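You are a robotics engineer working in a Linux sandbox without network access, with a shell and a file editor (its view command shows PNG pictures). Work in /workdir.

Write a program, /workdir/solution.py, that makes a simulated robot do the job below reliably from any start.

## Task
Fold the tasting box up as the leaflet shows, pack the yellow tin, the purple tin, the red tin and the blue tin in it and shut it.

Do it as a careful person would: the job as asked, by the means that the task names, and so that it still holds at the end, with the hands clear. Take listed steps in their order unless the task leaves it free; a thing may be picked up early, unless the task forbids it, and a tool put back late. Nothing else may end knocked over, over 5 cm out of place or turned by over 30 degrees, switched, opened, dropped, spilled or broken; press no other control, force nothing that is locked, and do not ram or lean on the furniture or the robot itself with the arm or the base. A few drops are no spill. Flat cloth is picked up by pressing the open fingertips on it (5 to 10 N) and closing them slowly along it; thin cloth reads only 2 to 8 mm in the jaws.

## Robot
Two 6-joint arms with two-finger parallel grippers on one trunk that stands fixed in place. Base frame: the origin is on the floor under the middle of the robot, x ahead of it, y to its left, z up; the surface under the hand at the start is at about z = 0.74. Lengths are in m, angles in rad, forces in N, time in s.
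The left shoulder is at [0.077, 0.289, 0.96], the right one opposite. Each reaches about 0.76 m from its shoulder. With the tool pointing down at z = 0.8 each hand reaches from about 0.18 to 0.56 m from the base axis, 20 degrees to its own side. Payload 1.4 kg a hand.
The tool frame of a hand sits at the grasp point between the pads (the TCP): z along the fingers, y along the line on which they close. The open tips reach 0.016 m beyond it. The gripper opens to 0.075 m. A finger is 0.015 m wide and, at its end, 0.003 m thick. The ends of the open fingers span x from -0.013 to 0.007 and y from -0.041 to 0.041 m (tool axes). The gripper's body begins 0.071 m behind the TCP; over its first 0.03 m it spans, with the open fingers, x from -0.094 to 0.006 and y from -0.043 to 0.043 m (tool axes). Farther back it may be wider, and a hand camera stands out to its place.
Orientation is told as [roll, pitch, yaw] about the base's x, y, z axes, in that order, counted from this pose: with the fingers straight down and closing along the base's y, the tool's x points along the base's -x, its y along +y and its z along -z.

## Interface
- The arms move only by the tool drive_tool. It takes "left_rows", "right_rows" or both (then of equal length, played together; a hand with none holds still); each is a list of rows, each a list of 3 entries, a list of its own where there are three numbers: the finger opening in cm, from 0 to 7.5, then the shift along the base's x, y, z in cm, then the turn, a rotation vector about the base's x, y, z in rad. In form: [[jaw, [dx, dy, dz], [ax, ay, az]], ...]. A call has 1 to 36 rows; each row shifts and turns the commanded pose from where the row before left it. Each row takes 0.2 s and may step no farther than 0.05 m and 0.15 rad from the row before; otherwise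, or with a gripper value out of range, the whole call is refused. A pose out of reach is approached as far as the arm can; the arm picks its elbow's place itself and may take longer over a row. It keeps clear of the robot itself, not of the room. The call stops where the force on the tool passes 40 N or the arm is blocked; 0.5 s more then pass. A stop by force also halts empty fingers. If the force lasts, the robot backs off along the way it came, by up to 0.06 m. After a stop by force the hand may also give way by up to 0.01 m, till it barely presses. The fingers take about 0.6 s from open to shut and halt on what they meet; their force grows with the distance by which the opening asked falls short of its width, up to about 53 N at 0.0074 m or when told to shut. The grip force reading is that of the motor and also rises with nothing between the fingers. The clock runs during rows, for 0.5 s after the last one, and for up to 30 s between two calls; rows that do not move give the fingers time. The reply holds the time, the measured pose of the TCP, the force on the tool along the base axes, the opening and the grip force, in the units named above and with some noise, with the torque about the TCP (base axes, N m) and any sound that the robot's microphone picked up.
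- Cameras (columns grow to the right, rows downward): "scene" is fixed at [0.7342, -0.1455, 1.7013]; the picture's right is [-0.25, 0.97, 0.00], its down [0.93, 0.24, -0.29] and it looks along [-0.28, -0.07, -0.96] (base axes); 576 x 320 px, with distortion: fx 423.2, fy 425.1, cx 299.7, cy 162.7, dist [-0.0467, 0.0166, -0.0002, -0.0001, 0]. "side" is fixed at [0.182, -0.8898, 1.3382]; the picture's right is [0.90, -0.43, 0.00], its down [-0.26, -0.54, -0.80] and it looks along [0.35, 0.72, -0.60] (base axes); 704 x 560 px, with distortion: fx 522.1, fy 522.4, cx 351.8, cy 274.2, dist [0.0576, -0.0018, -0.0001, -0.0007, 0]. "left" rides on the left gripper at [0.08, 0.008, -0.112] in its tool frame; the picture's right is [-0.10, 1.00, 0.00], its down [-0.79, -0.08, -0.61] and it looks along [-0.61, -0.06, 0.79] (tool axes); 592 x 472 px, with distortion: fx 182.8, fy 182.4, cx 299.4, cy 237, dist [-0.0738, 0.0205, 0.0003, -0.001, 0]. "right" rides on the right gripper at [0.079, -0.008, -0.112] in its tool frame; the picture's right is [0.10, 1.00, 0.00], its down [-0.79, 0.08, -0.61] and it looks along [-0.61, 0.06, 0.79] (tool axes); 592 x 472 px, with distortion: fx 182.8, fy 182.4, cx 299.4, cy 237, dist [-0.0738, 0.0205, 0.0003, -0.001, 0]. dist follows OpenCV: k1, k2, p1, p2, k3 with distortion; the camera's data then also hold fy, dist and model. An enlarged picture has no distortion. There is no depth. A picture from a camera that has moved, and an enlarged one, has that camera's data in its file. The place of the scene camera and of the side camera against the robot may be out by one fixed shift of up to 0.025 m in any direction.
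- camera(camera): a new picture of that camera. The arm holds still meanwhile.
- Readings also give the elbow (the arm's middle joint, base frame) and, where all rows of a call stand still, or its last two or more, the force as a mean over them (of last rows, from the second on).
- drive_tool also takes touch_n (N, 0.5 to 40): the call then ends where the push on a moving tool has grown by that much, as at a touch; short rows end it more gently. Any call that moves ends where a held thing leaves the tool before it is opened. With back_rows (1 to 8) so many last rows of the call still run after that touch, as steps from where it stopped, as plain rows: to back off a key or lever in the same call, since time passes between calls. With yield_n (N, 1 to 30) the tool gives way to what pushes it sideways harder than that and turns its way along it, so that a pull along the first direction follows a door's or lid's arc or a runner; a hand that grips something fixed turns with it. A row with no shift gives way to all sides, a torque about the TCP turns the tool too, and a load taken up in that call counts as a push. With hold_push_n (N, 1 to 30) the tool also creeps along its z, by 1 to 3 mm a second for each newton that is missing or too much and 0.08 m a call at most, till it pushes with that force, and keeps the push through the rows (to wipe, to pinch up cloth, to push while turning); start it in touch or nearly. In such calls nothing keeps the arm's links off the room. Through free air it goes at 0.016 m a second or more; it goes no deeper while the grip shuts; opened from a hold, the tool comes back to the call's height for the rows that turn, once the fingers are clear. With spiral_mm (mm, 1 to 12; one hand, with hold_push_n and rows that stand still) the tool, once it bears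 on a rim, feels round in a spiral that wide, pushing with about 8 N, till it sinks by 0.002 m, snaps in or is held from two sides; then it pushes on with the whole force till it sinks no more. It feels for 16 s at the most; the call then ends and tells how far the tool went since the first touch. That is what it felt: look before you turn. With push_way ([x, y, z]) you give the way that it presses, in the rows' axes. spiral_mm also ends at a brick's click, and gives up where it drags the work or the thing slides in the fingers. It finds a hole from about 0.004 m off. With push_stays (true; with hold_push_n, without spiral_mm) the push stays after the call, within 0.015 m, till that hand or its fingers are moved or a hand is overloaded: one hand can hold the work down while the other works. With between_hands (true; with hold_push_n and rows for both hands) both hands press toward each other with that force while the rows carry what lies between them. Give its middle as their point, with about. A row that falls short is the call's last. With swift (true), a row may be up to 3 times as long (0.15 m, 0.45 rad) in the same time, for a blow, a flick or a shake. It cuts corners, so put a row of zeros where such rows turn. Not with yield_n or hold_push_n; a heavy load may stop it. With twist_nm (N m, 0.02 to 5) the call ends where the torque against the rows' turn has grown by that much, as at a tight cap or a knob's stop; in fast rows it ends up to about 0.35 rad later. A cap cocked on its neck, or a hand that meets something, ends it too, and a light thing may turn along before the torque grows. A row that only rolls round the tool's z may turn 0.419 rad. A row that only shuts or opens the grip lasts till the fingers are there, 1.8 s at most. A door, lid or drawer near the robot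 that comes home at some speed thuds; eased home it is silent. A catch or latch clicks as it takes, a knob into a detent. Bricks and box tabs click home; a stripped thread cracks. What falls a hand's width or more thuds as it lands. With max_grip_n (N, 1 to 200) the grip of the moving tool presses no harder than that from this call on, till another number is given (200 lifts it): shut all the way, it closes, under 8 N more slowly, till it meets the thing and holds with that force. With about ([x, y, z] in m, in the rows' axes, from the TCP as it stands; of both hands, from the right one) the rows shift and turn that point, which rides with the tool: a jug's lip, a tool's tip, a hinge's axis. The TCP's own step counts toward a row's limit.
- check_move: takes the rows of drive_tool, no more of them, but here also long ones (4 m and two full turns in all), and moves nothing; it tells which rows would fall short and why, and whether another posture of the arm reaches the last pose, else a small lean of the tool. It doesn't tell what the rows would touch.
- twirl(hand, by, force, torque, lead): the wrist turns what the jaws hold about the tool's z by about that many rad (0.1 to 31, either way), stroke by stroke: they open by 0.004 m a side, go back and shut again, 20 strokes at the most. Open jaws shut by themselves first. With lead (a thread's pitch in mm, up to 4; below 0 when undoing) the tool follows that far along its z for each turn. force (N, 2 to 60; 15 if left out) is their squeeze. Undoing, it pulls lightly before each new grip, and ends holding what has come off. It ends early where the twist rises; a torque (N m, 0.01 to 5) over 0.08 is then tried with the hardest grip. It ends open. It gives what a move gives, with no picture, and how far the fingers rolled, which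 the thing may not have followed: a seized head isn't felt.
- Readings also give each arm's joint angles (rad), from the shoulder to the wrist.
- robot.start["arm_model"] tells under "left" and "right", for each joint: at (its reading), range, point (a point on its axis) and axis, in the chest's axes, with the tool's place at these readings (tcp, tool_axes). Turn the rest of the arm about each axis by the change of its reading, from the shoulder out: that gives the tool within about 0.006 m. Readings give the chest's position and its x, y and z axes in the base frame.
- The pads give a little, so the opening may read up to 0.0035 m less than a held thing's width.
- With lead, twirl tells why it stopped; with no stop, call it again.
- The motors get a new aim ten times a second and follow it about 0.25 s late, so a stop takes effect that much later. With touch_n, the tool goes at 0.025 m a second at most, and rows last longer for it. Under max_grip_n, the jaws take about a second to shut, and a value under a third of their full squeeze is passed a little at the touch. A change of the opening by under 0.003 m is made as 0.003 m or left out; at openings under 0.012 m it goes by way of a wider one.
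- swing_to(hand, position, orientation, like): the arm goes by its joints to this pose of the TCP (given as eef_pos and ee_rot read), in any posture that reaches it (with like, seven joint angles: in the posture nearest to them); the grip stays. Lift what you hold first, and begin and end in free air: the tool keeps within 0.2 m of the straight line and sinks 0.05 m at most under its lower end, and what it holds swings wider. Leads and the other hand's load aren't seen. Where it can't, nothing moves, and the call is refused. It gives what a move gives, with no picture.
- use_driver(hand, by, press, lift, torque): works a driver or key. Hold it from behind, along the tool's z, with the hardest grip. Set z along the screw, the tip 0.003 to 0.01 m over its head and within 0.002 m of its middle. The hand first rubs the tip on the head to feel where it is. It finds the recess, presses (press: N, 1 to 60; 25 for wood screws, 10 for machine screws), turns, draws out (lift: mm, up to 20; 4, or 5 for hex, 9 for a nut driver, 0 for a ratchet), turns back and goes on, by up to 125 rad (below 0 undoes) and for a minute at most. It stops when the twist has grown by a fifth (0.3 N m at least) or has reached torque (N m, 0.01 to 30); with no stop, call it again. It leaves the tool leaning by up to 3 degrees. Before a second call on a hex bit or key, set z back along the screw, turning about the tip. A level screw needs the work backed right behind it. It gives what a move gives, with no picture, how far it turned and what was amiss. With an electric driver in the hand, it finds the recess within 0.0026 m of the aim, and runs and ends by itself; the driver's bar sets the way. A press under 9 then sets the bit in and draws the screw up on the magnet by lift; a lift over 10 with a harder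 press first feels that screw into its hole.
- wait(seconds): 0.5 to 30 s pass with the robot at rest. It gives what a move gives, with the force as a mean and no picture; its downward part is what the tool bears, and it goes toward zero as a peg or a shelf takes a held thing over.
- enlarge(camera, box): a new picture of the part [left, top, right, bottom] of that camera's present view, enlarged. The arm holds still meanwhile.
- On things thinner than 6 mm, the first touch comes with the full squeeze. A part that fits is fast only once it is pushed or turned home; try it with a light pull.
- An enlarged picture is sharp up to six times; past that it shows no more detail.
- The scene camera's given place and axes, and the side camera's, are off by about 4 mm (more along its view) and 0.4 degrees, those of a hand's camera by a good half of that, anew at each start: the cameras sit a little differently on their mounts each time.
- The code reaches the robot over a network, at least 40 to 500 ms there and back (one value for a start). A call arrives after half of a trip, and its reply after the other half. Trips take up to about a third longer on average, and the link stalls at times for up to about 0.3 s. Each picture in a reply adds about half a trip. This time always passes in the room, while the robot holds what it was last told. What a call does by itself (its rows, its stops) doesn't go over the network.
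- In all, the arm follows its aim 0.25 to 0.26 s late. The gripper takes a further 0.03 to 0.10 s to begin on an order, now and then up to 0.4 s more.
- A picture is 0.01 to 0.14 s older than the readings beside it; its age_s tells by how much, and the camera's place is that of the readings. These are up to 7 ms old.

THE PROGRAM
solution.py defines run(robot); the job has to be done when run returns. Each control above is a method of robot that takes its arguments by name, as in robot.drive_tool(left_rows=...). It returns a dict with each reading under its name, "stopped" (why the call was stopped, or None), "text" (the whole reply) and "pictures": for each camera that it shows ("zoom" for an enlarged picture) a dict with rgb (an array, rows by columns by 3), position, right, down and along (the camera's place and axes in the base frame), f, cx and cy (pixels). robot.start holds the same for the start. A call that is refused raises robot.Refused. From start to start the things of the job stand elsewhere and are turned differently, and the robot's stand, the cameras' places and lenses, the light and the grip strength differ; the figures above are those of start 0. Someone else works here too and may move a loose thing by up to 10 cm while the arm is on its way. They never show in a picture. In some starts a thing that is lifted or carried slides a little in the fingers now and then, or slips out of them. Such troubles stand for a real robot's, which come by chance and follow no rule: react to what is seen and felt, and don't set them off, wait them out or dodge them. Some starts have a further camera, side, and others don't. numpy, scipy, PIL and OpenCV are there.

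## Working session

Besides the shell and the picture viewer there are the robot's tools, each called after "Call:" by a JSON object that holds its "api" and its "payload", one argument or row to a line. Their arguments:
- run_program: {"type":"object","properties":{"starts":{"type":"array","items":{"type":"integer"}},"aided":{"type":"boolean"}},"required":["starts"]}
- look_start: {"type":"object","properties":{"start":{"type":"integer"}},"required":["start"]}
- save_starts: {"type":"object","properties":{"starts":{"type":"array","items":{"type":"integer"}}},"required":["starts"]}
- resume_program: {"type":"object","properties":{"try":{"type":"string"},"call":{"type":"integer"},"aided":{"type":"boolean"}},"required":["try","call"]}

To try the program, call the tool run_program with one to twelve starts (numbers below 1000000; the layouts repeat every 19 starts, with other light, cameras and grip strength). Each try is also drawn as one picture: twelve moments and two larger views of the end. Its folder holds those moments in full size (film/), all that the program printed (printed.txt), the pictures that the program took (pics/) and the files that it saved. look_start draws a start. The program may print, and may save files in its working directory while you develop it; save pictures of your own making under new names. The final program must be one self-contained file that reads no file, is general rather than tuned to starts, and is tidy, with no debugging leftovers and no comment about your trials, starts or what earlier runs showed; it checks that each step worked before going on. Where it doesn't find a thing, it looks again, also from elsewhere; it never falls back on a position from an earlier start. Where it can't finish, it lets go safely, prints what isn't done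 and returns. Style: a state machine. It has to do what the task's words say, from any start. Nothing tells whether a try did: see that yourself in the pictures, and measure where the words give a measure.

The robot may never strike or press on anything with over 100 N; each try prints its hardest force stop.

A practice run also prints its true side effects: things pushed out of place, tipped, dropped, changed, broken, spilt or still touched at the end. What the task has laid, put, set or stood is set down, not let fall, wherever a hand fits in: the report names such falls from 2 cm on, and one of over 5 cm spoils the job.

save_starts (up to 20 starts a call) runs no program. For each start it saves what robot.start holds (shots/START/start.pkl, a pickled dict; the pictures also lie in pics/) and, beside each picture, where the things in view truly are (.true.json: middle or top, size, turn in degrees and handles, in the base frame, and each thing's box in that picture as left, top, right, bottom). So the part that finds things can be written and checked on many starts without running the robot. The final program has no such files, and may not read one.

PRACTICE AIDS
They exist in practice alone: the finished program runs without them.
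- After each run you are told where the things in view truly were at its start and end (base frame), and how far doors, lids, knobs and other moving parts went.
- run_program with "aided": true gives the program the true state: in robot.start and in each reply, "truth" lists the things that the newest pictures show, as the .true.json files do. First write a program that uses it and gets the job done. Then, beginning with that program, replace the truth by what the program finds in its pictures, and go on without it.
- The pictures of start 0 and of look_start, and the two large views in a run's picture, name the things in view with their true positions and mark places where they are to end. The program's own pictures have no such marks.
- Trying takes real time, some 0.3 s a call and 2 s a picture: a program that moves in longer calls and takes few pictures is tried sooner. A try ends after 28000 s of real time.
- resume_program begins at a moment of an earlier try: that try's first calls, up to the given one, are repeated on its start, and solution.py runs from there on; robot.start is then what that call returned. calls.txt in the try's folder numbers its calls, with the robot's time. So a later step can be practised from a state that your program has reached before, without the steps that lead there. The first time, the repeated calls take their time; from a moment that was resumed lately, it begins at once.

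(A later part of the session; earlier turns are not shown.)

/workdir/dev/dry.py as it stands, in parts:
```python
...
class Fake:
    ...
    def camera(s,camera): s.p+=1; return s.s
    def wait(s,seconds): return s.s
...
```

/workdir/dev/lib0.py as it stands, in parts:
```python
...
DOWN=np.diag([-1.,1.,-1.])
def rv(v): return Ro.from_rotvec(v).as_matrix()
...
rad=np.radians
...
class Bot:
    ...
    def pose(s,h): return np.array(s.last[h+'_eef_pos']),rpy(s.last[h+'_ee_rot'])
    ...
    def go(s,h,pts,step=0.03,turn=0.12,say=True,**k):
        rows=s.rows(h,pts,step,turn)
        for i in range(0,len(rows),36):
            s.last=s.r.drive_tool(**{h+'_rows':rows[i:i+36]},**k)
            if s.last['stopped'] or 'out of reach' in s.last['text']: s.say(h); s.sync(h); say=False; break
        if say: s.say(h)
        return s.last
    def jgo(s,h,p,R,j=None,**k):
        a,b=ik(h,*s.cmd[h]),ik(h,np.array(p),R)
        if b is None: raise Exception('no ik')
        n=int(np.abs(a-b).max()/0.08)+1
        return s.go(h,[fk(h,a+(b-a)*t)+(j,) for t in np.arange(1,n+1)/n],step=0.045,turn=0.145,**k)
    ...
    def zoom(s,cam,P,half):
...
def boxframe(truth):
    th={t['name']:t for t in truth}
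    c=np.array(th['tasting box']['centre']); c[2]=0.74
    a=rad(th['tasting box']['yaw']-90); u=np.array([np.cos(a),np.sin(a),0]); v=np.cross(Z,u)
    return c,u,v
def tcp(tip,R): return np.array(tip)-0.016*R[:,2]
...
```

```bash
cd /workdir; head -12 runs/016_start18/printed.txt | cut -c1-140; ls runs/016_start18/pics | tr '\n' ' '; python3 - <<'E'
from PIL import Image
import glob
fs=sorted(glob.glob('runs/016_start18/pics/*_right.png'))[1:]
sel=[fs[i] for i in (1,4,6,19,21,23)]
W=Image.new('RGB',(3*480,2*330))
for k,f in enumerate(sel):
    W.paste(Image.open(f).crop((180,190,420,355)).resize((480,330),Image.LANCZOS),(k%3*480,k//3*330))
W.save('dev/m.png'); print(sel)
E
```

```text
down A 9.9 21.4 B 64.3 11.4 psi -7.7 g 74.8 Fg 0 F -2 5 ang -0.0 box [0. 0. 1.] 0
edge A 22.7 8.2 B 51.8 -0.4 psi -6.5 g 75.0 Fg 0 F 5 -0 ang -0.0 box [0. 0. 1.] 0
press A 21.9 7.5 B 52.4 -1.6 psi -7.0 g 74.8 Fg 0 F -6 5 ang -0.0 box [0. 0. 1.] 0
c1 A 18.7 3.5 B 53.0 -1.6 psi -4.0 g 71.8 Fg 0 F 1 5 ang -0.0 box [0. 0. 1.] 0
c1 A 15.5 2.4 B 53.3 0.8 psi -1.4 g 68.8 Fg 0 F 4 7 ang 0.0 box [0. 0. 1.] 0
c1 A 14.9 2.0 B 50.9 3.0 psi 0.8 g 65.8 Fg 0 F 0 7 ang 0.0 box [0. 0. 1.] 0
c1 A 14.1 1.7 B 48.6 5.8 psi 3.8 g 62.8 Fg 0 F 0 7 ang 0.0 box [0. 1. 1.] 0
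c1 A 13.3 1.3 B 45.7 11.3 psi 9.6 g 59.8 Fg 0 F -3 6 ang 0.0 box [0. 1. 1.] 0
c1 A 10.9 0.7 B 43.3 17.8 psi 17.5 g 56.8 Fg 0 F -5 9 ang 0.0 box [0. 2. 1.] 0
c1 A 1.7 0.4 B 45.3 26.6 psi 29.1 g 53.8 Fg 0 F -1 7 ang 0.0 box [ 1. 10.  1.] 0
open A 5.1 11.3 B 69.5 12.1 psi 0.7 g 74.6 Fg 0 F -5 6 ang 0.0 box [ 1. 11.  2.] 0
c2 A 2.1 6.7 B 67.2 8.1 psi 1.1 g 69.4 Fg 0 F -2 5 ang 0.0 box [ 1. 11.  2.] 0
000_left.json 000_left.png 000_right.json 000_right.png 000_scene.json 000_scene.png 000_side.json 000_side.png 005_right.json 005_right.png 007_right.json 007_right.png 010_right.json 010_right.png 012_right.json 012_right.png 014_right.json 014_right.png 016_right.json 016_right.png 018_right.json 018_right.png 021_right.json 021_right.png 023_right.json 023_right.png 025_right.json 025_right.png 027_right.json 027_right.png 030_right.json 030_right.png 032_right.json 032_right.png 034_right.json 034_right.png 036_right.json 036_right.png 039_right.json 039_right.png 040_zoom.json 040_zoom.png 042_right.json 042_right.png 043_right.json 043_right.png 047_right.json 047_right.png 049_right.json 049_right.png 051_right.json 051_right.png 053_right.json 053_right.png 056_right.json 056_right.png 058_right.json 058_right.png 060_right.json 060_right.png 062_right.json 062_right.png 065_right.json 065_right.png 067_right.json 067_right.png 069_right.json 069_right.png 071_right.json 071_right.png 074_right.json 074_right.png 076_right.json 076_right.png 078_right.json 078_right.png 080_right.json 080_right.png 081_zoom.json 081_zoom.png 084_right.json 084_right.png 085_right.json 085_right.png 086_side.json 086_side.png ['runs/016_start18/pics/007_right.png', 'runs/016_start18/pics/014_right.png', 'runs/016_start18/pics/018_right.png', 'runs/016_start18/pics/049_right.png', 'runs/016_start18/pics/053_right.png',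 'runs/016_start18/pics/058_right.png']
```

View /workdir/dev/m.png

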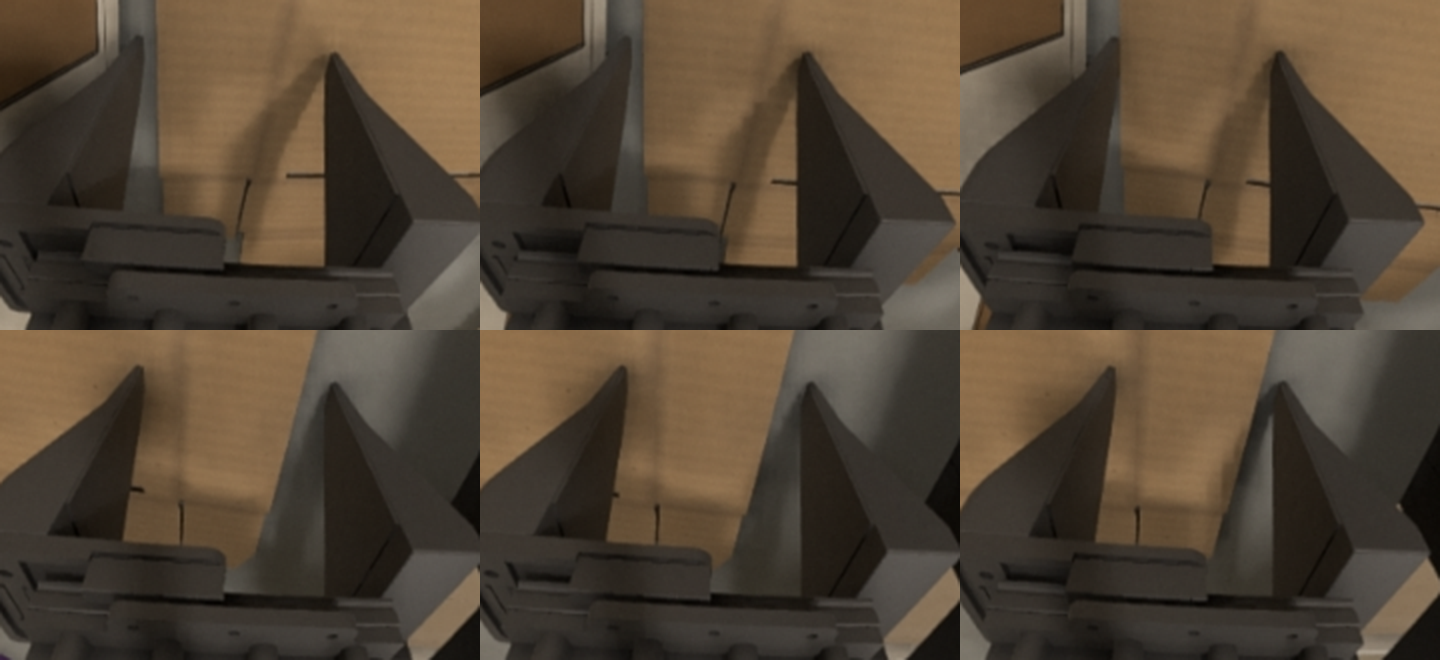

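```bash
cd /workdir; cat > dev/e6.py <<'E'
def hinge(b,name,cam='scene'):
    T=b.r.camera(camera=cam)['truth']
    a=[t['now'] for t in T if t['name']=='tasting box '+name]
    return (a[0] if a else None),T
def run(robot):
    b=Bot(robot); h='right'
    c,u,v=boxframe(robot.start['truth'])
    b.jgo('left',[0.3,0.25,0.92],DOWN,say=False)
    for s,name in((1,'right side'),):
        out=s*v; H=c+out*0.0815; e=np.cross(Z,out)
        R0=np.column_stack([-u,v,-Z])
        def P(a,z,psi,g):
            R=rv(-rad(psi)*e)@R0
            return (H-out*a/1000+Z*z/1000+R[:,1]*s*g/2000-0.016*R[:,2],R,g/10)
        def read():
            p,S=b.pose(h); g=b.last[h+'_finger_gap']; A=p+0.016*S[:,2]-S[:,1]*s*g/2-H; Bt=A+S[:,1]*s*g
            return -A@out*1000,A[2]*1000,Bt@out*1000,Bt[2]*1000,np.degrees(np.arcsin(S[:,2]@out)),g*1000,b.last[h+'_grip_force']
        def show(tag,pic=True):
            print(tag,'A %.1f %.1f B %.1f %.1f psi %.1f g %.1f Fg %.1f'%read(),'F %.0f %.0f'%(np.dot(b.last[h+'_wrist_force'],out),b.last[h+'_wrist_force'][2]),end=' ' if pic else '\n')
            if pic:
                a,T=hinge(b,name,'right'); c2=[t for t in T if t['name']=='tasting box'][0]
                print('ang',a,np.round((c2['centre']-c)@np.array([u,out,Z]).T*1000),c2['tilt']); return a
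        g=75; a=19; psi=-6; D=18
        b.jgo(h,*P(a,60,psi,g),say=False)
        b.go(h,[P(a,20,psi,g)],step=0.008,say=False); a2=a+(a-read()[0])
        b.go(h,[P(a2,20,psi,g),P(a2,2,psi,g)],step=0.006,say=False); show('down'); a=read()[0]
        b.go(h,[P(a,-D+5,psi,g)],step=0.004,say=False); show('press',False); zb=read()[3]
        for k in range(10):
            psi+=1.2; b.go(h,[P(a,min(-D+3,-D-g*np.sin(rad(psi))),psi,g)],say=False); show('roll',False)
            zb=min(zb,read()[3])
            if read()[3]>zb+0.5: break
        for k in range(7):
            g-=3; b.go(h,[P(a,-D+3,psi,g)],say=False); show('close',False)
            if read()[-1]>4: break
        for dpsi,dg in[(3,0),(4,3),(6,0),(8,3),(8,0),(8,3)]:
            psi+=dpsi; g-=dg; b.go(h,[P(a,-D+3,psi,g)],turn=0.04,say=False); ang=show('c1')
        a=read()[0]
        b.go(h,[P(a,-5,psi,75),P(a,-5,0,75)],say=False); ang=show('open')
        if ang>5:
            a=read()[0]
            for k,(psi,g) in enumerate([(0,60),(8,51),(20,45),(30,35),(35,20),(38,3)]):
                b.go(h,[P(a*(1-k/5),-12,psi,g)],step=0.005,turn=0.05,say=False); show('c2')
            b.zoom('side',H+Z*0.03,0.09)
            b.go(h,[P(0,0,38,40),P(0,10,20,60),P(20,80,10,60)],say=False); show('end')
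E
cat dev/lib0.py dev/e6.py > solution.py; python3 dev/dry.py 9
```

```text
dry: calls 21 pics 8 t 26
```

Call:
{"api": "run_program", "payload": {
  "starts": [9],
  "aided": true
}}

```text
start 9: the program ran to its end; ended at 39 s after 26 calls; force stops 0; side effects: tasting box is still touched; picture: runs/017_start9/film.png
truly, at the start (base frame, m): tasting box middle [0.397, -0.226, 0.741], turned -172.0 degrees; tin middle [0.258, 0.032, 0.756], turned -129.0 degrees; tasting box inside top [0.397, -0.228, 0.743], turned -172.0 degrees; tin middle [0.343, 0.039, 0.756], turned 63.0 degrees; tin middle [0.519, 0.003, 0.756], turned -89.0 degrees; tin middle [0.436, 0.039, 0.756], turned -77.0 degrees; tasting box right side middle [0.291, -0.241, 0.741], turned to -0.0 degrees (shut 90.0, open 0.0); tasting box inner wall middle [0.374, -0.065, 0.741], turned to 0.0 degrees (shut 90.0, open 0.0); tasting box right front ear middle [0.277, -0.135, 0.741], turned to -0.0 degrees (shut 90.0, open 0.0); tasting box right back ear middle [0.306, -0.346, 0.741], turned to 0.0 degrees (shut 90.0, open 0.0); tasting box front wall middle [0.382, -0.121, 0.741], turned to -0.0 degrees (shut 90.0, open 0.0); tasting box back wall middle [0.412, -0.332, 0.741], turned to -0.0 degrees (shut 90.0, open 0.0); tasting box wall top middle [0.378, -0.093, 0.741], turned to -0.0 degrees (shut 90.0, open 0.0); tasting box left side middle [0.503, -0.212, 0.741], turned to -0.0 degrees (shut 90.0, open 0.0); tasting box left front ear middle [0.488, -0.105, 0.741], turned to -0.0 degrees (shut 90.0, open 0.0); tasting box left back ear middle [0.517, -0.317, 0.741], turned to 0.0 degrees (shut 90.0, open 0.0)
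truly, at the end (base frame, m): tasting box middle [0.398, -0.227, 0.741], turned -172.0 degrees; tin middle [0.258, 0.032, 0.756], turned -129.0 degrees; tasting box inside top [0.398, -0.228, 0.743], turned -172.0 degrees; tin middle [0.343, 0.039, 0.756], turned 63.0 degrees; tin middle [0.519, 0.003, 0.756], turned -89.0 degrees; tin middle [0.436, 0.039, 0.756], turned -77.0 degrees; tasting box right side middle [0.292, -0.242, 0.742], turned to 0.6 degrees (shut 90.0, open 0.0); tasting box right back ear middle [0.307, -0.347, 0.742], turned to 0.0 degrees (shut 90.0, open 0.0); tasting box right front ear middle [0.277, -0.135, 0.742], turned to -0.0 degrees (shut 90.0, open 0.0); tasting box back wall middle [0.413, -0.332, 0.741], turned to 0.0 degrees (shut 90.0, open 0.0); tasting box front wall middle [0.382, -0.121, 0.742], turned to 0.0 degrees (shut 90.0, open 0.0); tasting box wall top middle [0.378, -0.093, 0.742], turned to -0.0 degrees (shut 90.0, open 0.0); tasting box inner wall middle [0.374, -0.065, 0.742], turned to -0.0 degrees (shut 90.0, open 0.0); tasting box right lid wing middle [0.333, -0.45, 0.742], turned to 0.0 degrees (shut 90.0, open 0.0); tasting box left side middle [0.503, -0.211, 0.742], turned to -0.0 degrees (shut 90.0, open 0.0); tasting box lid middle [0.427, -0.433, 0.742], turned to -0.0 degrees (shut 90.0, open 0.0)
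truly, parts that move: tasting box right side turns from 90 (shut) to 0 (open) degrees: -0 at the start, -0 to 5.5 on the way, 0.6 at the end; tasting box inner wall turns from 90 (shut) to 0 (open) degrees: 0 at the start, 0 to 0 on the way, -0 at the end; tasting box right front ear turns from 90 (shut) to 0 (open) degrees: -0 at the start, -0 to -0 on the way, -0 at the end; tasting box right back ear turns from 90 (shut) to 0 (open) degrees: 0 at the start, 0 to 0 on the way, 0 at the end; tasting box front wall turns from 90 (shut) to 0 (open) degrees: -0 at the start, -0 to -0 on the way, 0 at the end; tasting box back wall turns from 90 (shut) to 0 (open) degrees: -0 at the start, -0 to -0 on the way, 0 at the end; tasting box wall top turns from 90 (shut) to 0 (open) degrees: -0 at the start, -0 to -0 on the way, -0 at the end; tasting box left side turns from 90 (shut) to 0 (open) degrees: -0 at the start, -0 to -0 on the way, -0 at the end
down A 18.8 8.5 B 55.9 0.5 psi -6.1 g 75.1 Fg 0.0 F 1 12 ang -0.0 [0. 0. 1.] 0
press A 18.2 5.3 B 56.6 -1.9 psi -5.5 g 75.1 Fg 0.2 F 6 30
roll A 17.5 4.1 B 56.5 -1.8 psi -4.5 g 74.2 Fg 0.1 F 8 29
roll A 18.9 5.3 B 55.1 0.2 psi -3.9 g 74.2 Fg 0.1 F 10 28
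close A 19.1 5.1 B 55.0 0.6 psi -3.5 g 74.2 Fg 0.0 F 9 28
close A 18.9 5.3 B 49.5 0.4 psi -4.1 g 68.6 Fg 0.1 F 8 28
close A 18.8 5.5 B 46.3 0.6 psi -4.3 g 65.3 Fg 0.0 F 7 27
close A 19.1 5.5 B 45.8 1.0 psi -3.9 g 65.1 Fg 13.6 F 8 26
c1 A 19.5 4.4 B 45.3 4.0 psi -0.3 g 64.8 Fg 12.4 F 7 24 ang 5.5 [-0. -1.  1.] 0
c1 A 17.5 3.5 B 41.8 7.0 psi 3.4 g 59.4 Fg 0.0 F 4 19 ang 0.6 [-0. -1.  1.] 0
c1 A 17.4 2.1 B 41.2 12.4 psi 9.9 g 59.4 Fg 0.0 F 3 15 ang 0.6 [-0. -2.  1.] 0
c1 A 15.8 0.5 B 37.4 17.7 psi 17.9 g 55.9 Fg 0.1 F 1 10 ang 0.6 [-0. -1.  1.] 0
c1 A 14.9 -0.6 B 35.5 24.3 psi 26.3 g 56.2 Fg 0.2 F 1 7 ang 0.6 [-0. -1.  1.] 0
c1 A 12.8 -1.7 B 30.5 28.5 psi 34.9 g 52.9 Fg 0.0 F 1 6 ang 0.6 [-0. -1.  1.] 0
open A 15.9 6.0 B 58.6 5.8 psi -0.2 g 74.5 Fg 0.1 F -0 12 ang 0.6 [-1. -1.  1.] 0
```

```bash
cd /workdir; python3 - <<'E'
s=open('dev/e6.py').read()
i=s.index("        g=75; a=19"); j=s.index("        a=read()[0]\n        b.go(h,[P(a,-5,psi,75)")
s=s[:i]+'''        g=75; a=19; psi=-6.5; z=-8
        b.jgo(h,*P(a,60,psi,g),say=False)
        b.go(h,[P(a,20,psi,g)],step=0.008,say=False); a2=a+(a-read()[0])
        b.go(h,[P(a2,20,psi,g),P(a2,2,psi,g)],step=0.006,say=False); show('down'); a=read()[0]
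        b.go(h,[P(a,z,psi,g)],step=0.004,say=False); show('press',False)
        Fz=lambda: b.last[h+'_wrist_force'][2]
        for k in range(6):
            b.go(h,[P(a,z,psi,56)]*3,say=False,max_grip_n=10); show('close',False)
            if read()[-1]>5: break
            psi+=1.5; z-=1
            b.go(h,[P(a,z,psi,75)]*2,say=False); show('reopen',False)
        for dpsi in[3,4,6,8,8,8]:
            z-=np.clip((22-Fz())*0.8,-3,6)+dpsi*0.4
            psi+=dpsi; b.go(h,[P(a,z,psi,50)],turn=0.04,say=False); ang=show('c1')
            if read()[-1]<3: break
'''+s[j:]
s=s.replace("b.go(h,[P(a,-5,psi,75),P(a,-5,0,75)],say=False)","b.go(h,[P(a,z,psi,75),P(a,z,psi,75),P(a,-5,0,75)],say=False)")
s=s.replace("[(0,60),(8,51),(20,45),(30,35),(35,20),(38,3)]","[(0,3),(8,3),(20,3),(30,3),(35,3),(38,3)]").replace("P(a*(1-k/5),-12,psi,g)","P(a*(1-k/5),-10-psi*0.4,psi,g)")
open('dev/e6.py','w').write(s)
E
cat dev/lib0.py dev/e6.py > solution.py; python3 dev/dry.py 9
```

```text
dry: calls 19 pics 3 t 25
```

Call:
{"api": "run_program", "payload": {
  "starts": [9],
  "aided": true
}}

```text
start 9: the program ran to its end; ended at 27 s after 17 calls; force stops 0; side effects: tasting box is still touched; picture: runs/018_start9/film.png
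truly, at the start (base frame, m): tasting box middle [0.397, -0.226, 0.741], turned -172.0 degrees; tin middle [0.258, 0.032, 0.756], turned -129.0 degrees; tasting box inside top [0.397, -0.228, 0.743], turned -172.0 degrees; tin middle [0.343, 0.039, 0.756], turned 63.0 degrees; tin middle [0.519, 0.003, 0.756], turned -89.0 degrees; tin middle [0.436, 0.039, 0.756], turned -77.0 degrees; tasting box right side middle [0.291, -0.241, 0.741], turned to -0.0 degrees (shut 90.0, open 0.0); tasting box inner wall middle [0.374, -0.065, 0.741], turned to 0.0 degrees (shut 90.0, open 0.0); tasting box right front ear middle [0.277, -0.135, 0.741], turned to -0.0 degrees (shut 90.0, open 0.0); tasting box right back ear middle [0.306, -0.346, 0.741], turned to 0.0 degrees (shut 90.0, open 0.0); tasting box front wall middle [0.382, -0.121, 0.741], turned to -0.0 degrees (shut 90.0, open 0.0); tasting box back wall middle [0.412, -0.332, 0.741], turned to -0.0 degrees (shut 90.0, open 0.0); tasting box wall top middle [0.378, -0.093, 0.741], turned to -0.0 degrees (shut 90.0, open 0.0); tasting box left side middle [0.503, -0.212, 0.741], turned to -0.0 degrees (shut 90.0, open 0.0); tasting box left front ear middle [0.488, -0.105, 0.741], turned to -0.0 degrees (shut 90.0, open 0.0); tasting box left back ear middle [0.517, -0.317, 0.741], turned to 0.0 degrees (shut 90.0, open 0.0)
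truly, at the end (base frame, m): tasting box middle [0.396, -0.226, 0.741], turned -172.0 degrees; tin middle [0.258, 0.032, 0.756], turned -129.0 degrees; tasting box inside top [0.397, -0.228, 0.743], turned -172.0 degrees; tin middle [0.343, 0.039, 0.756], turned 63.0 degrees; tin middle [0.519, 0.003, 0.756], turned -89.0 degrees; tin middle [0.436, 0.039, 0.756], turned -77.0 degrees; tasting box right side middle [0.291, -0.242, 0.743], turned to 3.0 degrees (shut 90.0, open 0.0); tasting box right back ear middle [0.306, -0.347, 0.743], turned to 0.0 degrees (shut 90.0, open 0.0); tasting box right front ear middle [0.276, -0.135, 0.743], turned to 0.0 degrees (shut 90.0, open 0.0); tasting box back wall middle [0.412, -0.332, 0.742], turned to 0.0 degrees (shut 90.0, open 0.0); tasting box front wall middle [0.381, -0.121, 0.742], turned to 0.0 degrees (shut 90.0, open 0.0); tasting box wall top middle [0.377, -0.093, 0.742], turned to -0.0 degrees (shut 90.0, open 0.0); tasting box inner wall middle [0.373, -0.065, 0.742], turned to -0.0 degrees (shut 90.0, open 0.0); tasting box right lid wing middle [0.331, -0.449, 0.742], turned to 0.0 degrees (shut 90.0, open 0.0); tasting box left side middle [0.502, -0.211, 0.742], turned to -0.0 degrees (shut 90.0, open 0.0); tasting box lid middle [0.426, -0.433, 0.742], turned to -0.0 degrees (shut 90.0, open 0.0)
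truly, parts that move: tasting box right side turns from 90 (shut) to 0 (open) degrees: -0 at the start, -0 to 17.5 on the way, 3 at the end; tasting box inner wall turns from 90 (shut) to 0 (open) degrees: 0 at the start, 0 to 0 on the way, -0 at the end; tasting box right front ear turns from 90 (shut) to 0 (open) degrees: -0 at the start, -0 to -0 on the way, 0 at the end; tasting box right back ear turns from 90 (shut) to 0 (open) degrees: 0 at the start, 0 to 0 on the way, 0 at the end; tasting box front wall turns from 90 (shut) to 0 (open) degrees: -0 at the start, -0 to -0 on the way, 0 at the end; tasting box back wall turns from 90 (shut) to 0 (open) degrees: -0 at the start, -0 to -0 on the way, 0 at the end; tasting box wall top turns from 90 (shut) to 0 (open) degrees: -0 at the start, -0 to -0 on the way, -0 at the end; tasting box left side turns from 90 (shut) to 0 (open) degrees: -0 at the start, -0 to -0 on the way, -0 at the end
down A 19.1 9.0 B 55.5 0.6 psi -6.5 g 75.1 Fg 0.0 F 3 14 ang -0.0 [0. 0. 1.] 0
press A 19.1 7.2 B 55.6 -0.6 psi -6.0 g 75.1 Fg 0.2 F 2 24
close A 16.8 6.2 B 46.4 0.2 psi -5.4 g 63.5 Fg 17.2 F 9 24
c1 A 16.8 5.6 B 46.3 3.0 psi -2.4 g 63.2 Fg 9.8 F 6 18 ang 3.9 [0. 1. 1.] 0
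c1 A 16.7 4.1 B 46.4 6.2 psi 1.9 g 63.2 Fg 9.1 F 7 21 ang 9.4 [0. 1. 1.] 0
c1 A 16.8 2.6 B 45.0 11.4 psi 8.1 g 62.4 Fg 5.7 F 6 17 ang 17.5 [0. 1. 1.] 0
c1 A 16.4 0.1 B 32.5 13.6 psi 15.4 g 50.8 Fg 0.1 F 1 17 ang 3.0 [0. 1. 1.] 0
open A 16.9 5.9 B 57.3 5.9 psi 0.1 g 74.2 Fg 0.0 F 2 15 ang 3.0 [0. 1. 1.] 0
```

```bash
cd /workdir; sed -i 's/max_grip_n=10/max_grip_n=14/; s/for dpsi in\[3,4,6,8,8,8\]/for dpsi in[4,4,4,4,4,5,6,6]/; s/P(a,z,psi,50)\],turn=0.04/P(a,z,psi,0)],turn=0.018/; s/(22-Fz())/(25-Fz())/' dev/e6.py; cat dev/lib0.py dev/e6.py > solution.py; python3 dev/dry.py 9
```

```text
dry: calls 19 pics 3 t 25
```

Call:
{"api": "run_program", "payload": {
  "starts": [9],
  "aided": true
}}

```text
start 9: the program ran to its end; ended at 52 s after 34 calls; force stops 0; side effects: none; picture: runs/019_start9/film.png
truly, at the start (base frame, m): tasting box middle [0.397, -0.226, 0.741], turned -172.0 degrees; tin middle [0.258, 0.032, 0.756], turned -129.0 degrees; tasting box inside top [0.397, -0.228, 0.743], turned -172.0 degrees; tin middle [0.343, 0.039, 0.756], turned 63.0 degrees; tin middle [0.519, 0.003, 0.756], turned -89.0 degrees; tin middle [0.436, 0.039, 0.756], turned -77.0 degrees; tasting box right side middle [0.291, -0.241, 0.741], turned to -0.0 degrees (shut 90.0, open 0.0); tasting box inner wall middle [0.374, -0.065, 0.741], turned to 0.0 degrees (shut 90.0, open 0.0); tasting box right front ear middle [0.277, -0.135, 0.741], turned to -0.0 degrees (shut 90.0, open 0.0); tasting box right back ear middle [0.306, -0.346, 0.741], turned to 0.0 degrees (shut 90.0, open 0.0); tasting box front wall middle [0.382, -0.121, 0.741], turned to -0.0 degrees (shut 90.0, open 0.0); tasting box back wall middle [0.412, -0.332, 0.741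], turned to -0.0 degrees (shut 90.0, open 0.0); tasting box wall top middle [0.378, -0.093, 0.741], turned to -0.0 degrees (shut 90.0, open 0.0); tasting box left side middle [0.503, -0.212, 0.741], turned to -0.0 degrees (shut 90.0, open 0.0); tasting box left front ear middle [0.488, -0.105, 0.741], turned to -0.0 degrees (shut 90.0, open 0.0); tasting box left back ear middle [0.517, -0.317, 0.741], turned to 0.0 degrees (shut 90.0, open 0.0)
truly, at the end (base frame, m): tasting box middle [0.403, -0.229, 0.742], turned -174.0 degrees; tin middle [0.258, 0.032, 0.756], turned -129.0 degrees; tasting box inside top [0.403, -0.23, 0.743], turned -174.0 degrees; tin middle [0.343, 0.039, 0.756], turned 63.0 degrees; tin middle [0.519, 0.003, 0.756], turned -89.0 degrees; tin middle [0.436, 0.039, 0.756], turned -77.0 degrees; tasting box right side middle [0.297, -0.24, 0.746], turned to 9.8 degrees (shut 90.0, open 0.0); tasting box right back ear middle [0.309, -0.346, 0.746], turned to 0.0 degrees (shut 90.0, open 0.0); tasting box right front ear middle [0.285, -0.133, 0.746], turned to 0.0 degrees (shut 90.0, open 0.0); tasting box back wall middle [0.414, -0.335, 0.742], turned to 0.0 degrees (shut 90.0, open 0.0); tasting box front wall middle [0.391, -0.122, 0.742], turned to 0.3 degrees (shut 90.0, open 0.0); tasting box wall top middle [0.388, -0.094, 0.742], turned to -0.0 degrees (shut 90.0, open 0.0); tasting box inner wall middle [0.385, -0.066, 0.742], turned to -0.0 degrees (shut 90.0, open 0.0); tasting box left side middle [0.509, -0.217, 0.742], turned to 0.0 degrees (shut 90.0, open 0.0); tasting box right lid wing middle [0.33, -0.449, 0.742], turned to 0.1 degrees (shut 90.0, open 0.0); tasting box left back ear middle [0.52, -0.323, 0.742],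 turned to 0.0 degrees (shut 90.0, open 0.0)
truly, parts that move: tasting box right side turns from 90 (shut) to 0 (open) degrees: -0 at the start, -0 to 31.7 on the way, 9.8 at the end; tasting box inner wall turns from 90 (shut) to 0 (open) degrees: 0 at the start, 0 to 0 on the way, -0 at the end; tasting box right front ear turns from 90 (shut) to 0 (open) degrees: -0 at the start, -0 to -0 on the way, 0 at the end; tasting box right back ear turns from 90 (shut) to 0 (open) degrees: 0 at the start, 0 to 0 on the way, 0 at the end; tasting box front wall turns from 90 (shut) to 0 (open) degrees: -0 at the start, -0 to 0.3 on the way, 0.3 at the end; tasting box back wall turns from 90 (shut) to 0 (open) degrees: -0 at the start, -0 to 0.1 on the way, 0 at the end; tasting box wall top turns from 90 (shut) to 0 (open) degrees: -0 at the start, -0 to -0 on the way, -0 at the end; tasting box left side turns from 90 (shut) to 0 (open) degrees: -0 at the start, -0 to -0 on the way, 0 at the end
down A 18.1 9.0 B 56.5 0.6 psi -6.5 g 75.1 Fg 0.1 F 1 12 ang -0.0 [0. 0. 1.] 0
press A 18.0 7.0 B 56.7 -0.7 psi -5.9 g 75.1 Fg 0.0 F 1 26
close A 17.2 6.2 B 46.2 0.1 psi -5.5 g 63.7 Fg 14.6 F 8 24
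c1 A 18.7 3.8 B 44.1 7.7 psi 3.6 g 62.9 Fg 11.7 F 10 24 ang 12.2 [-1.  0.  1.] 0
c1 A 18.8 2.9 B 43.3 11.0 psi 7.4 g 62.6 Fg 9.8 F 7 22 ang 17.1 [-1.  0.  1.] 0
c1 A 16.2 1.2 B 42.1 14.0 psi 12.4 g 59.7 Fg 9.4 F 6 19 ang 22.8 [-1.  0.  1.] 0
c1 A 14.9 -0.3 B 41.0 16.2 psi 16.4 g 58.3 Fg 8.7 F 4 23 ang 27.1 [-1. -1.  1.] 0
c1 A 13.0 -1.5 B 20.2 9.9 psi 19.1 g 35.1 Fg 0.0 F 3 20 ang 9.7 [-1.  0.  1.] 0
open A 12.1 5.8 B 62.1 6.8 psi 0.8 g 74.2 Fg 0.0 F 1 16 ang 9.7 [-1.  1.  1.] 0
c2 A 12.5 3.3 B 45.0 8.6 psi 5.2 g 57.8 Fg 13.5 F 8 20 ang 13.8 [-1.  1.  1.] 0
c2 A 3.3 1.2 B 43.3 12.8 psi 14.0 g 48.1 Fg 6.6 F 2 14 ang 20.3 [-1.  0.  1.] 0
c2 A 0.0 -1.3 B 40.9 18.8 psi 26.1 g 45.6 Fg 10.8 F 4 12 ang 31.7 [-1.  0.  1.] 0
r t42 [ 0.3025 -0.2445  0.7662] err [-25.2  -8.8  33.6] F [-0.6, 0.8, 0.5] gap 0.0311 ['stopped in row 4 (right hand): the held thing left the tool; the commanded pose is now the measured one']
c2 A -12.1 4.1 B 36.7 23.0 psi 37.6 g 31.1 Fg 0.1 F 0 0 ang 11.7 [-1.  0.  2.] 0
c2 A -10.2 -4.1 B 12.7 -2.1 psi 38.1 g 3.2 Fg 0.0 F 1 9 ang 7.2 [-1.  0.  2.] 0
c2 A -11.0 -4.6 B 13.7 -2.3 psi 41.0 g 3.5 Fg 0.1 F -0 8 ang 7.2 [-1.  0.  2.] 0
   TRUE [[0.397, -0.227, 0.742], -172.0, 0] {'rs': 7.2}
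end A 27.9 72.4 B 31.4 81.2 psi 8.5 g 59.9 Fg 0.0 F -0 -2 ang 9.8 [-4. -6.  2.] 0
```

```bash
cd /workdir; tail -3 runs/015_start14/calls.txt | cut -c1-150; cat > dev/e7.py <<'E'
def hinge(b,name,cam='scene'):
    T=b.r.camera(camera=cam)['truth']
    a=[t['now'] for t in T if t['name']=='tasting box '+name]
    return (a[0] if a else None),T
def run(robot):
    b=Bot(robot); h='left'
    c,u,v=boxframe(robot.start['truth'])
    B=lambda a,b_,w: c+(a*u+b_*v+w*Z)/1000
    yaw=np.arctan2(u[1],u[0])
    R=rv(rad(35)*v)@rv((yaw-np.pi/2)*Z)@DOWN
    T=lambda a,w:(tcp(B(a,-106,w),R),R,0)
    A=lambda: hinge(b,'left front ear','left')[0]
    b.go(h,[T(160,50),T(150,12)],say=False)
    for d,z,dwell in[(0,25,0),(0,25,12),(14,25,0),(28,25,0),(28,25,12),(40,18,0),(40,8,0)]:
        b.go(h,[T(100,max(z,20)),T(78-d,z)],step=0.01,say=False); F=b.last['left_wrist_force']; a=A()
        if dwell: robot.wait(seconds=dwell); a=(a,A())
        b.go(h,[T(78-d+10,z+5),T(125,25)],say=False); r=A(); robot.wait(seconds=4)
        print(d,z,dwell,'held',a,F,'rest',r,A())
E
cat dev/lib0.py dev/e7.py > solution.py
```

```text
80 86.9 s camera
81 88.3 s drive_tool
82 88.6 s camera
```

Call:
{"api": "resume_program", "payload": {
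  "try": "015_start14",
  "call": 82,
  "aided": true
}}

```text
start 14: the program ran to its end; ended at 184 s after 47 calls; force stops 0; side effects: tasting box left side is still touched; picture: runs/020_start14/film.png
truly, at the start (base frame, m): tasting box middle [0.311, -0.061, 0.741], turned 169.0 degrees; tin middle [0.237, 0.182, 0.756], turned 109.0 degrees; tasting box inside top [0.311, -0.063, 0.743], turned 169.0 degrees; tin middle [0.337, 0.193, 0.756], turned 121.0 degrees; tin middle [0.447, 0.299, 0.756], turned 118.0 degrees; tin middle [0.488, 0.197, 0.756], turned 111.0 degrees; tasting box right side middle [0.207, -0.04, 0.741], turned to -0.0 degrees (shut 90.0, open 0.0); tasting box back wall middle [0.29, -0.166, 0.741], turned to -0.0 degrees (shut 90.0, open 0.0); tasting box right back ear middle [0.186, -0.144, 0.741], turned to 0.0 degrees (shut 90.0, open 0.0); tasting box front wall middle [0.332, 0.044, 0.741], turned to -0.0 degrees (shut 90.0, open 0.0); tasting box right front ear middle [0.228, 0.065, 0.741], turned to -0.0 degrees (shut 90.0, open 0.0); tasting box wall top middle [0.338, 0.071, 0.741], turned to -0.0 degrees (shut 90.0, open 0.0); tasting box left side middle [0.416, -0.082, 0.741], turned to -0.0 degrees (shut 90.0, open 0.0); tasting box inner wall middle [0.343, 0.099, 0.741], turned to 0.0 degrees (shut 90.0, open 0.0); tasting box left back ear middle [0.395, -0.186, 0.741], turned to 0.0 degrees (shut 90.0, open 0.0); tasting box left front ear middle [0.437, 0.023, 0.741], turned to -0.0 degrees (shut 90.0, open 0.0)
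truly, at the end (base frame, m): tasting box middle [0.315, -0.061, 0.741], turned 170.0 degrees; tin middle [0.237, 0.182, 0.756], turned 109.0 degrees; tasting box inside top [0.315, -0.062, 0.743], turned 170.0 degrees; tin middle [0.337, 0.193, 0.756], turned 121.0 degrees; tin middle [0.447, 0.299, 0.756], turned 118.0 degrees; tin middle [0.488, 0.197, 0.756], turned 111.0 degrees; tasting box left side middle [0.42, -0.08, 0.741], turned to -0.0 degrees (shut 90.0, open 0.0); tasting box left front ear middle [0.434, -0.002, 0.771], turned to 88.9 degrees (shut 90.0, open 0.0); tasting box left back ear middle [0.401, -0.184, 0.742], turned to 0.1 degrees (shut 90.0, open 0.0); tasting box wall top middle [0.34, 0.072, 0.742], turned to -0.0 degrees (shut 90.0, open 0.0); tasting box front wall middle [0.335, 0.044, 0.742], turned to -0.0 degrees (shut 90.0, open 0.0); tasting box inner wall middle [0.345, 0.1, 0.742], turned to -0.0 degrees (shut 90.0, open 0.0); tasting box back wall middle [0.296, -0.166, 0.741], turned to 0.0 degrees (shut 90.0, open 0.0); tasting box left lid wing middle [0.372, -0.286, 0.741], turned to 0.0 degrees (shut 90.0, open 0.0); tasting box right side middle [0.211, -0.042, 0.742], turned to -0.0 degrees (shut 90.0, open 0.0); tasting box right front ear middle [0.23, 0.064, 0.742], turned to -0.0 degrees (shut 90.0, open 0.0)
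truly, parts that move: tasting box right side turns from 90 (shut) to 0 (open) degrees: -0 at the start, -0 to -0 on the way, -0 at the end; tasting box back wall turns from 90 (shut) to 0 (open) degrees: -0 at the start, -0 to -0 on the way, 0 at the end; tasting box right back ear turns from 90 (shut) to 0 (open) degrees: 0 at the start, 0 to 0 on the way, 0 at the end; tasting box front wall turns from 90 (shut) to 0 (open) degrees: -0 at the start, -0 to -0 on the way, -0 at the end; tasting box right front ear turns from 90 (shut) to 0 (open) degrees: -0 at the start, -0 to -0 on the way, -0 at the end; tasting box wall top turns from 90 (shut) to 0 (open) degrees: -0 at the start, -0 to -0 on the way, -0 at the end; tasting box left side turns from 90 (shut) to 0 (open) degrees: -0 at the start, -0 to -0 on the way, -0 at the end; tasting box inner wall turns from 90 (shut) to 0 (open) degrees: 0 at the start, 0 to 0 on the way, -0 at the end
0 25 0 held 79.3 [0.9, 1.4, -0.8] rest 38.7 38.7
0 25 12 held (81.5, 82.5) [-1.8, 2.1, 1.2] rest 47.2 47.2
14 25 0 held 107.9 [-5.1, 3.4, 1.5] rest 54.2 54.2
!! gap left [ 0.4283 -0.0231  0.7781] [0.2019 0.0053]
28 25 0 held 128.3 [-1.7, 1.9, 0.9] rest 66.0 66.0
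!! gap left [ 0.4283 -0.0231  0.7781] [0.2019 0.0053]
28 25 12 held (130.8, 131.6) [-2.9, 2.3, 1.3] rest 78.0 78.0
!! gap left [ 0.4261 -0.0349  0.7711] [ 0.1987 -0.0055]
!! gap left [ 0.428  -0.0251  0.7761] [0.2012 0.0034]
40 18 0 held 150.7 [2.7, -0.4, -0.6] rest 83.4 83.4
!! gap left [ 0.4261 -0.0349  0.7611] [ 0.1977 -0.0003]
!! gap left [ 0.428  -0.0251  0.7661] [0.2001 0.0057]
40 8 0 held 160.7 [0.7, 1.4, 0.7] rest 88.9 88.9
```

```bash
cd /workdir; python3 - <<'E'
s=open('dev/e7.py').read()
s=s.replace("[(0,25,0),(0,25,12),(14,25,0),(28,25,0),(28,25,12),(40,18,0),(40,8,0)]","[(16,25,0),(16,25,4),(16,25,8),(16,25,16),(16,25,30),(16,25,90)]")
s=s.replace("if dwell: robot.wait(seconds=dwell); a=(a,A())","for k in range(int(np.ceil(dwell/30))): robot.wait(seconds=min(30,dwell))\n        a=(a,A())")
s=s.replace("r=A(); robot.wait(seconds=4)","r=A()").replace("'rest',r,A())","'rest',r)\n    robot.wait(seconds=30); print(A(),b.last['t'])")
open('dev/e7.py','w').write(s)
E
cat dev/lib0.py dev/e7.py > solution.py
```

```text
(no output)
```

Call:
{"api": "resume_program", "payload": {
  "try": "015_start14",
  "call": 82,
  "aided": true
}}

```text
start 14: the program ran to its end; ended at 302 s after 40 calls; force stops 0; side effects: tasting box left side is still touched; picture: runs/021_start14/film.png
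truly, at the start (base frame, m): tasting box middle [0.311, -0.061, 0.741], turned 169.0 degrees; tin middle [0.237, 0.182, 0.756], turned 109.0 degrees; tasting box inside top [0.311, -0.063, 0.743], turned 169.0 degrees; tin middle [0.337, 0.193, 0.756], turned 121.0 degrees; tin middle [0.447, 0.299, 0.756], turned 118.0 degrees; tin middle [0.488, 0.197, 0.756], turned 111.0 degrees; tasting box right side middle [0.207, -0.04, 0.741], turned to -0.0 degrees (shut 90.0, open 0.0); tasting box back wall middle [0.29, -0.166, 0.741], turned to -0.0 degrees (shut 90.0, open 0.0); tasting box right back ear middle [0.186, -0.144, 0.741], turned to 0.0 degrees (shut 90.0, open 0.0); tasting box front wall middle [0.332, 0.044, 0.741], turned to -0.0 degrees (shut 90.0, open 0.0); tasting box right front ear middle [0.228, 0.065, 0.741], turned to -0.0 degrees (shut 90.0, open 0.0); tasting box wall top middle [0.338, 0.071, 0.741], turned to -0.0 degrees (shut 90.0, open 0.0); tasting box left side middle [0.416, -0.082, 0.741], turned to -0.0 degrees (shut 90.0, open 0.0); tasting box inner wall middle [0.343, 0.099, 0.741], turned to 0.0 degrees (shut 90.0, open 0.0); tasting box left back ear middle [0.395, -0.186, 0.741], turned to 0.0 degrees (shut 90.0, open 0.0); tasting box left front ear middle [0.437, 0.023, 0.741], turned to -0.0 degrees (shut 90.0, open 0.0)
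truly, at the end (base frame, m): tasting box middle [0.317, -0.061, 0.741], turned 170.0 degrees; tin middle [0.237, 0.182, 0.756], turned 109.0 degrees; tasting box inside top [0.317, -0.062, 0.743], turned 170.0 degrees; tin middle [0.337, 0.193, 0.756], turned 121.0 degrees; tin middle [0.447, 0.299, 0.756], turned 118.0 degrees; tin middle [0.488, 0.197, 0.756], turned 111.0 degrees; tasting box left side middle [0.422, -0.079, 0.741], turned to -0.0 degrees (shut 90.0, open 0.0); tasting box left front ear middle [0.437, 0.007, 0.769], turned to 71.4 degrees (shut 90.0, open 0.0); tasting box left back ear middle [0.404, -0.184, 0.742], turned to 0.1 degrees (shut 90.0, open 0.0); tasting box wall top middle [0.341, 0.073, 0.742], turned to -0.0 degrees (shut 90.0, open 0.0); tasting box front wall middle [0.336, 0.045, 0.742], turned to -0.0 degrees (shut 90.0, open 0.0); tasting box inner wall middle [0.345, 0.1, 0.742], turned to -0.0 degrees (shut 90.0, open 0.0); tasting box back wall middle [0.299, -0.166, 0.741], turned to 0.0 degrees (shut 90.0, open 0.0); tasting box left lid wing middle [0.375, -0.285, 0.741], turned to 0.0 degrees (shut 90.0, open 0.0); tasting box right side middle [0.212, -0.042, 0.742], turned to -0.0 degrees (shut 90.0, open 0.0); tasting box right front ear middle [0.231, 0.064, 0.742], turned to -0.0 degrees (shut 90.0, open 0.0)
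truly, parts that move: tasting box right side turns from 90 (shut) to 0 (open) degrees: -0 at the start, -0 to -0 on the way, -0 at the end; tasting box back wall turns from 90 (shut) to 0 (open) degrees: -0 at the start, -0 to -0 on the way, 0 at the end; tasting box right back ear turns from 90 (shut) to 0 (open) degrees: 0 at the start, 0 to 0 on the way, 0 at the end; tasting box front wall turns from 90 (shut) to 0 (open) degrees: -0 at the start, -0 to -0 on the way, -0 at the end; tasting box right front ear turns from 90 (shut) to 0 (open) degrees: -0 at the start, -0 to -0 on the way, -0 at the end; tasting box wall top turns from 90 (shut) to 0 (open) degrees: -0 at the start, -0 to -0 on the way, -0 at the end; tasting box left side turns from 90 (shut) to 0 (open) degrees: -0 at the start, -0 to -0 on the way, -0 at the end; tasting box inner wall turns from 90 (shut) to 0 (open) degrees: 0 at the start, 0 to 0 on the way, -0 at the end
16 25 0 held (110.6, 110.6) [-5.3, 2.0, 1.8] rest 56.9
16 25 4 held (111.5, 111.9) [-1.9, 0.8, 0.5] rest 64.6
16 25 8 held (112.6, 113.2) [-0.1, 0.5, 1.2] rest 66.4
16 25 16 held (114.1, 115.1) [-2.2, 1.3, 0.7] rest 67.7
16 25 30 held (114.8, 116.4) [-1.1, 1.7, -0.3] rest 68.5
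16 25 90 held (117.4, 121.0) [0.0, 1.2, 0.4] rest 71.4
71.4 270.5
```

```bash
cd /workdir; sed -n 14,22p runs/019_start9/calls.txt; cat > dev/e8.py <<'E'
def hinge(b,name,cam='scene'):
    T=b.r.camera(camera=cam)['truth']
    a=[t['now'] for t in T if t['name']=='tasting box '+name]
    return (a[0] if a else None),T
def run(robot):
    b=Bot(robot); h='right'; s=1; name='right side'
    c,u,v=boxframe(robot.start['truth'])
    out=s*v; H=c+out*0.0815; e=np.cross(Z,out)
    R0=np.column_stack([-u,v,-Z])
    def P(a,z,psi,g,j=None):
        R=rv(-rad(psi)*e)@R0
        return (H-out*a/1000+Z*z/1000+R[:,1]*s*g/2000-0.016*R[:,2],R,(g if j is None else j)/10)
    def read():
        p,S=b.pose(h); g=b.last[h+'_finger_gap']; A=p+0.016*S[:,2]-S[:,1]*s*g/2-H; Bt=A+S[:,1]*s*g
        return -A@out*1000,A[2]*1000,Bt@out*1000,Bt[2]*1000,np.degrees(np.arcsin(S[:,2]@out)),g*1000,b.last[h+'_grip_force']
    def show(tag,pic=True):
        print(tag,'A %.0f %.1f B %.0f %.1f psi %.1f g %.1f Fg %.1f'%read(),'F %.0f %.0f M %.2f'%(np.dot(b.last[h+'_wrist_force'],out),b.last[h+'_wrist_force'][2],np.dot(b.last[h+'_ft_torque'],e)),end=' ' if pic else '\n')
        if pic:
            a,T=hinge(b,name,'right'); c2=[t for t in T if t['name']=='tasting box'][0]
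            print('ang',a,np.round((c2['centre']-c)@np.array([u,out,Z]).T*1000),c2['tilt']); return a
    Fz=lambda: b.last[h+'_wrist_force'][2]
    b.cmd[h]=P(18,-5,0,75)[:2]
    b.go(h,[P(20,18,-6,75)],say=False); a=22; z=-8
    b.go(h,[P(a,12,-6,75),P(a,z,-6,75)],step=0.006,say=False); show('down')
    b.go(h,[P(a,z,-6,75,0)]*3,say=False,max_grip_n=14); show('close')
    psi=-6
    for dpsi in[8,8,8,8,8,8,6]:
        z-=np.clip((24-Fz())*0.8,-3,6)+dpsi*0.4; psi+=dpsi; g=read()[5]; a=read()[0]
        b.go(h,[P(a,z,psi,g,0)],turn=0.025,say=False); show('c2')
    b.go(h,[P(0,-10,psi,3,0)]*5,say=False,max_grip_n=40); show('pinch')
    robot.wait(seconds=5); b.zoom('side',H+Z*0.03,0.09)
    b.go(h,[P(0,0,psi,3,2),P(10,8,psi,30),P(25,20,20,70),P(30,70,10,70)],say=False); show('end')
E
cat dev/lib0.py dev/e8.py > solution.py
```

```text
14 25.2 s drive_tool
15 25.6 s camera
16 28.1 s drive_tool
17 28.6 s camera
18 30.7 s drive_tool
19 31.2 s camera
20 33.9 s drive_tool
21 34.3 s camera
22 36.7 s drive_tool
```

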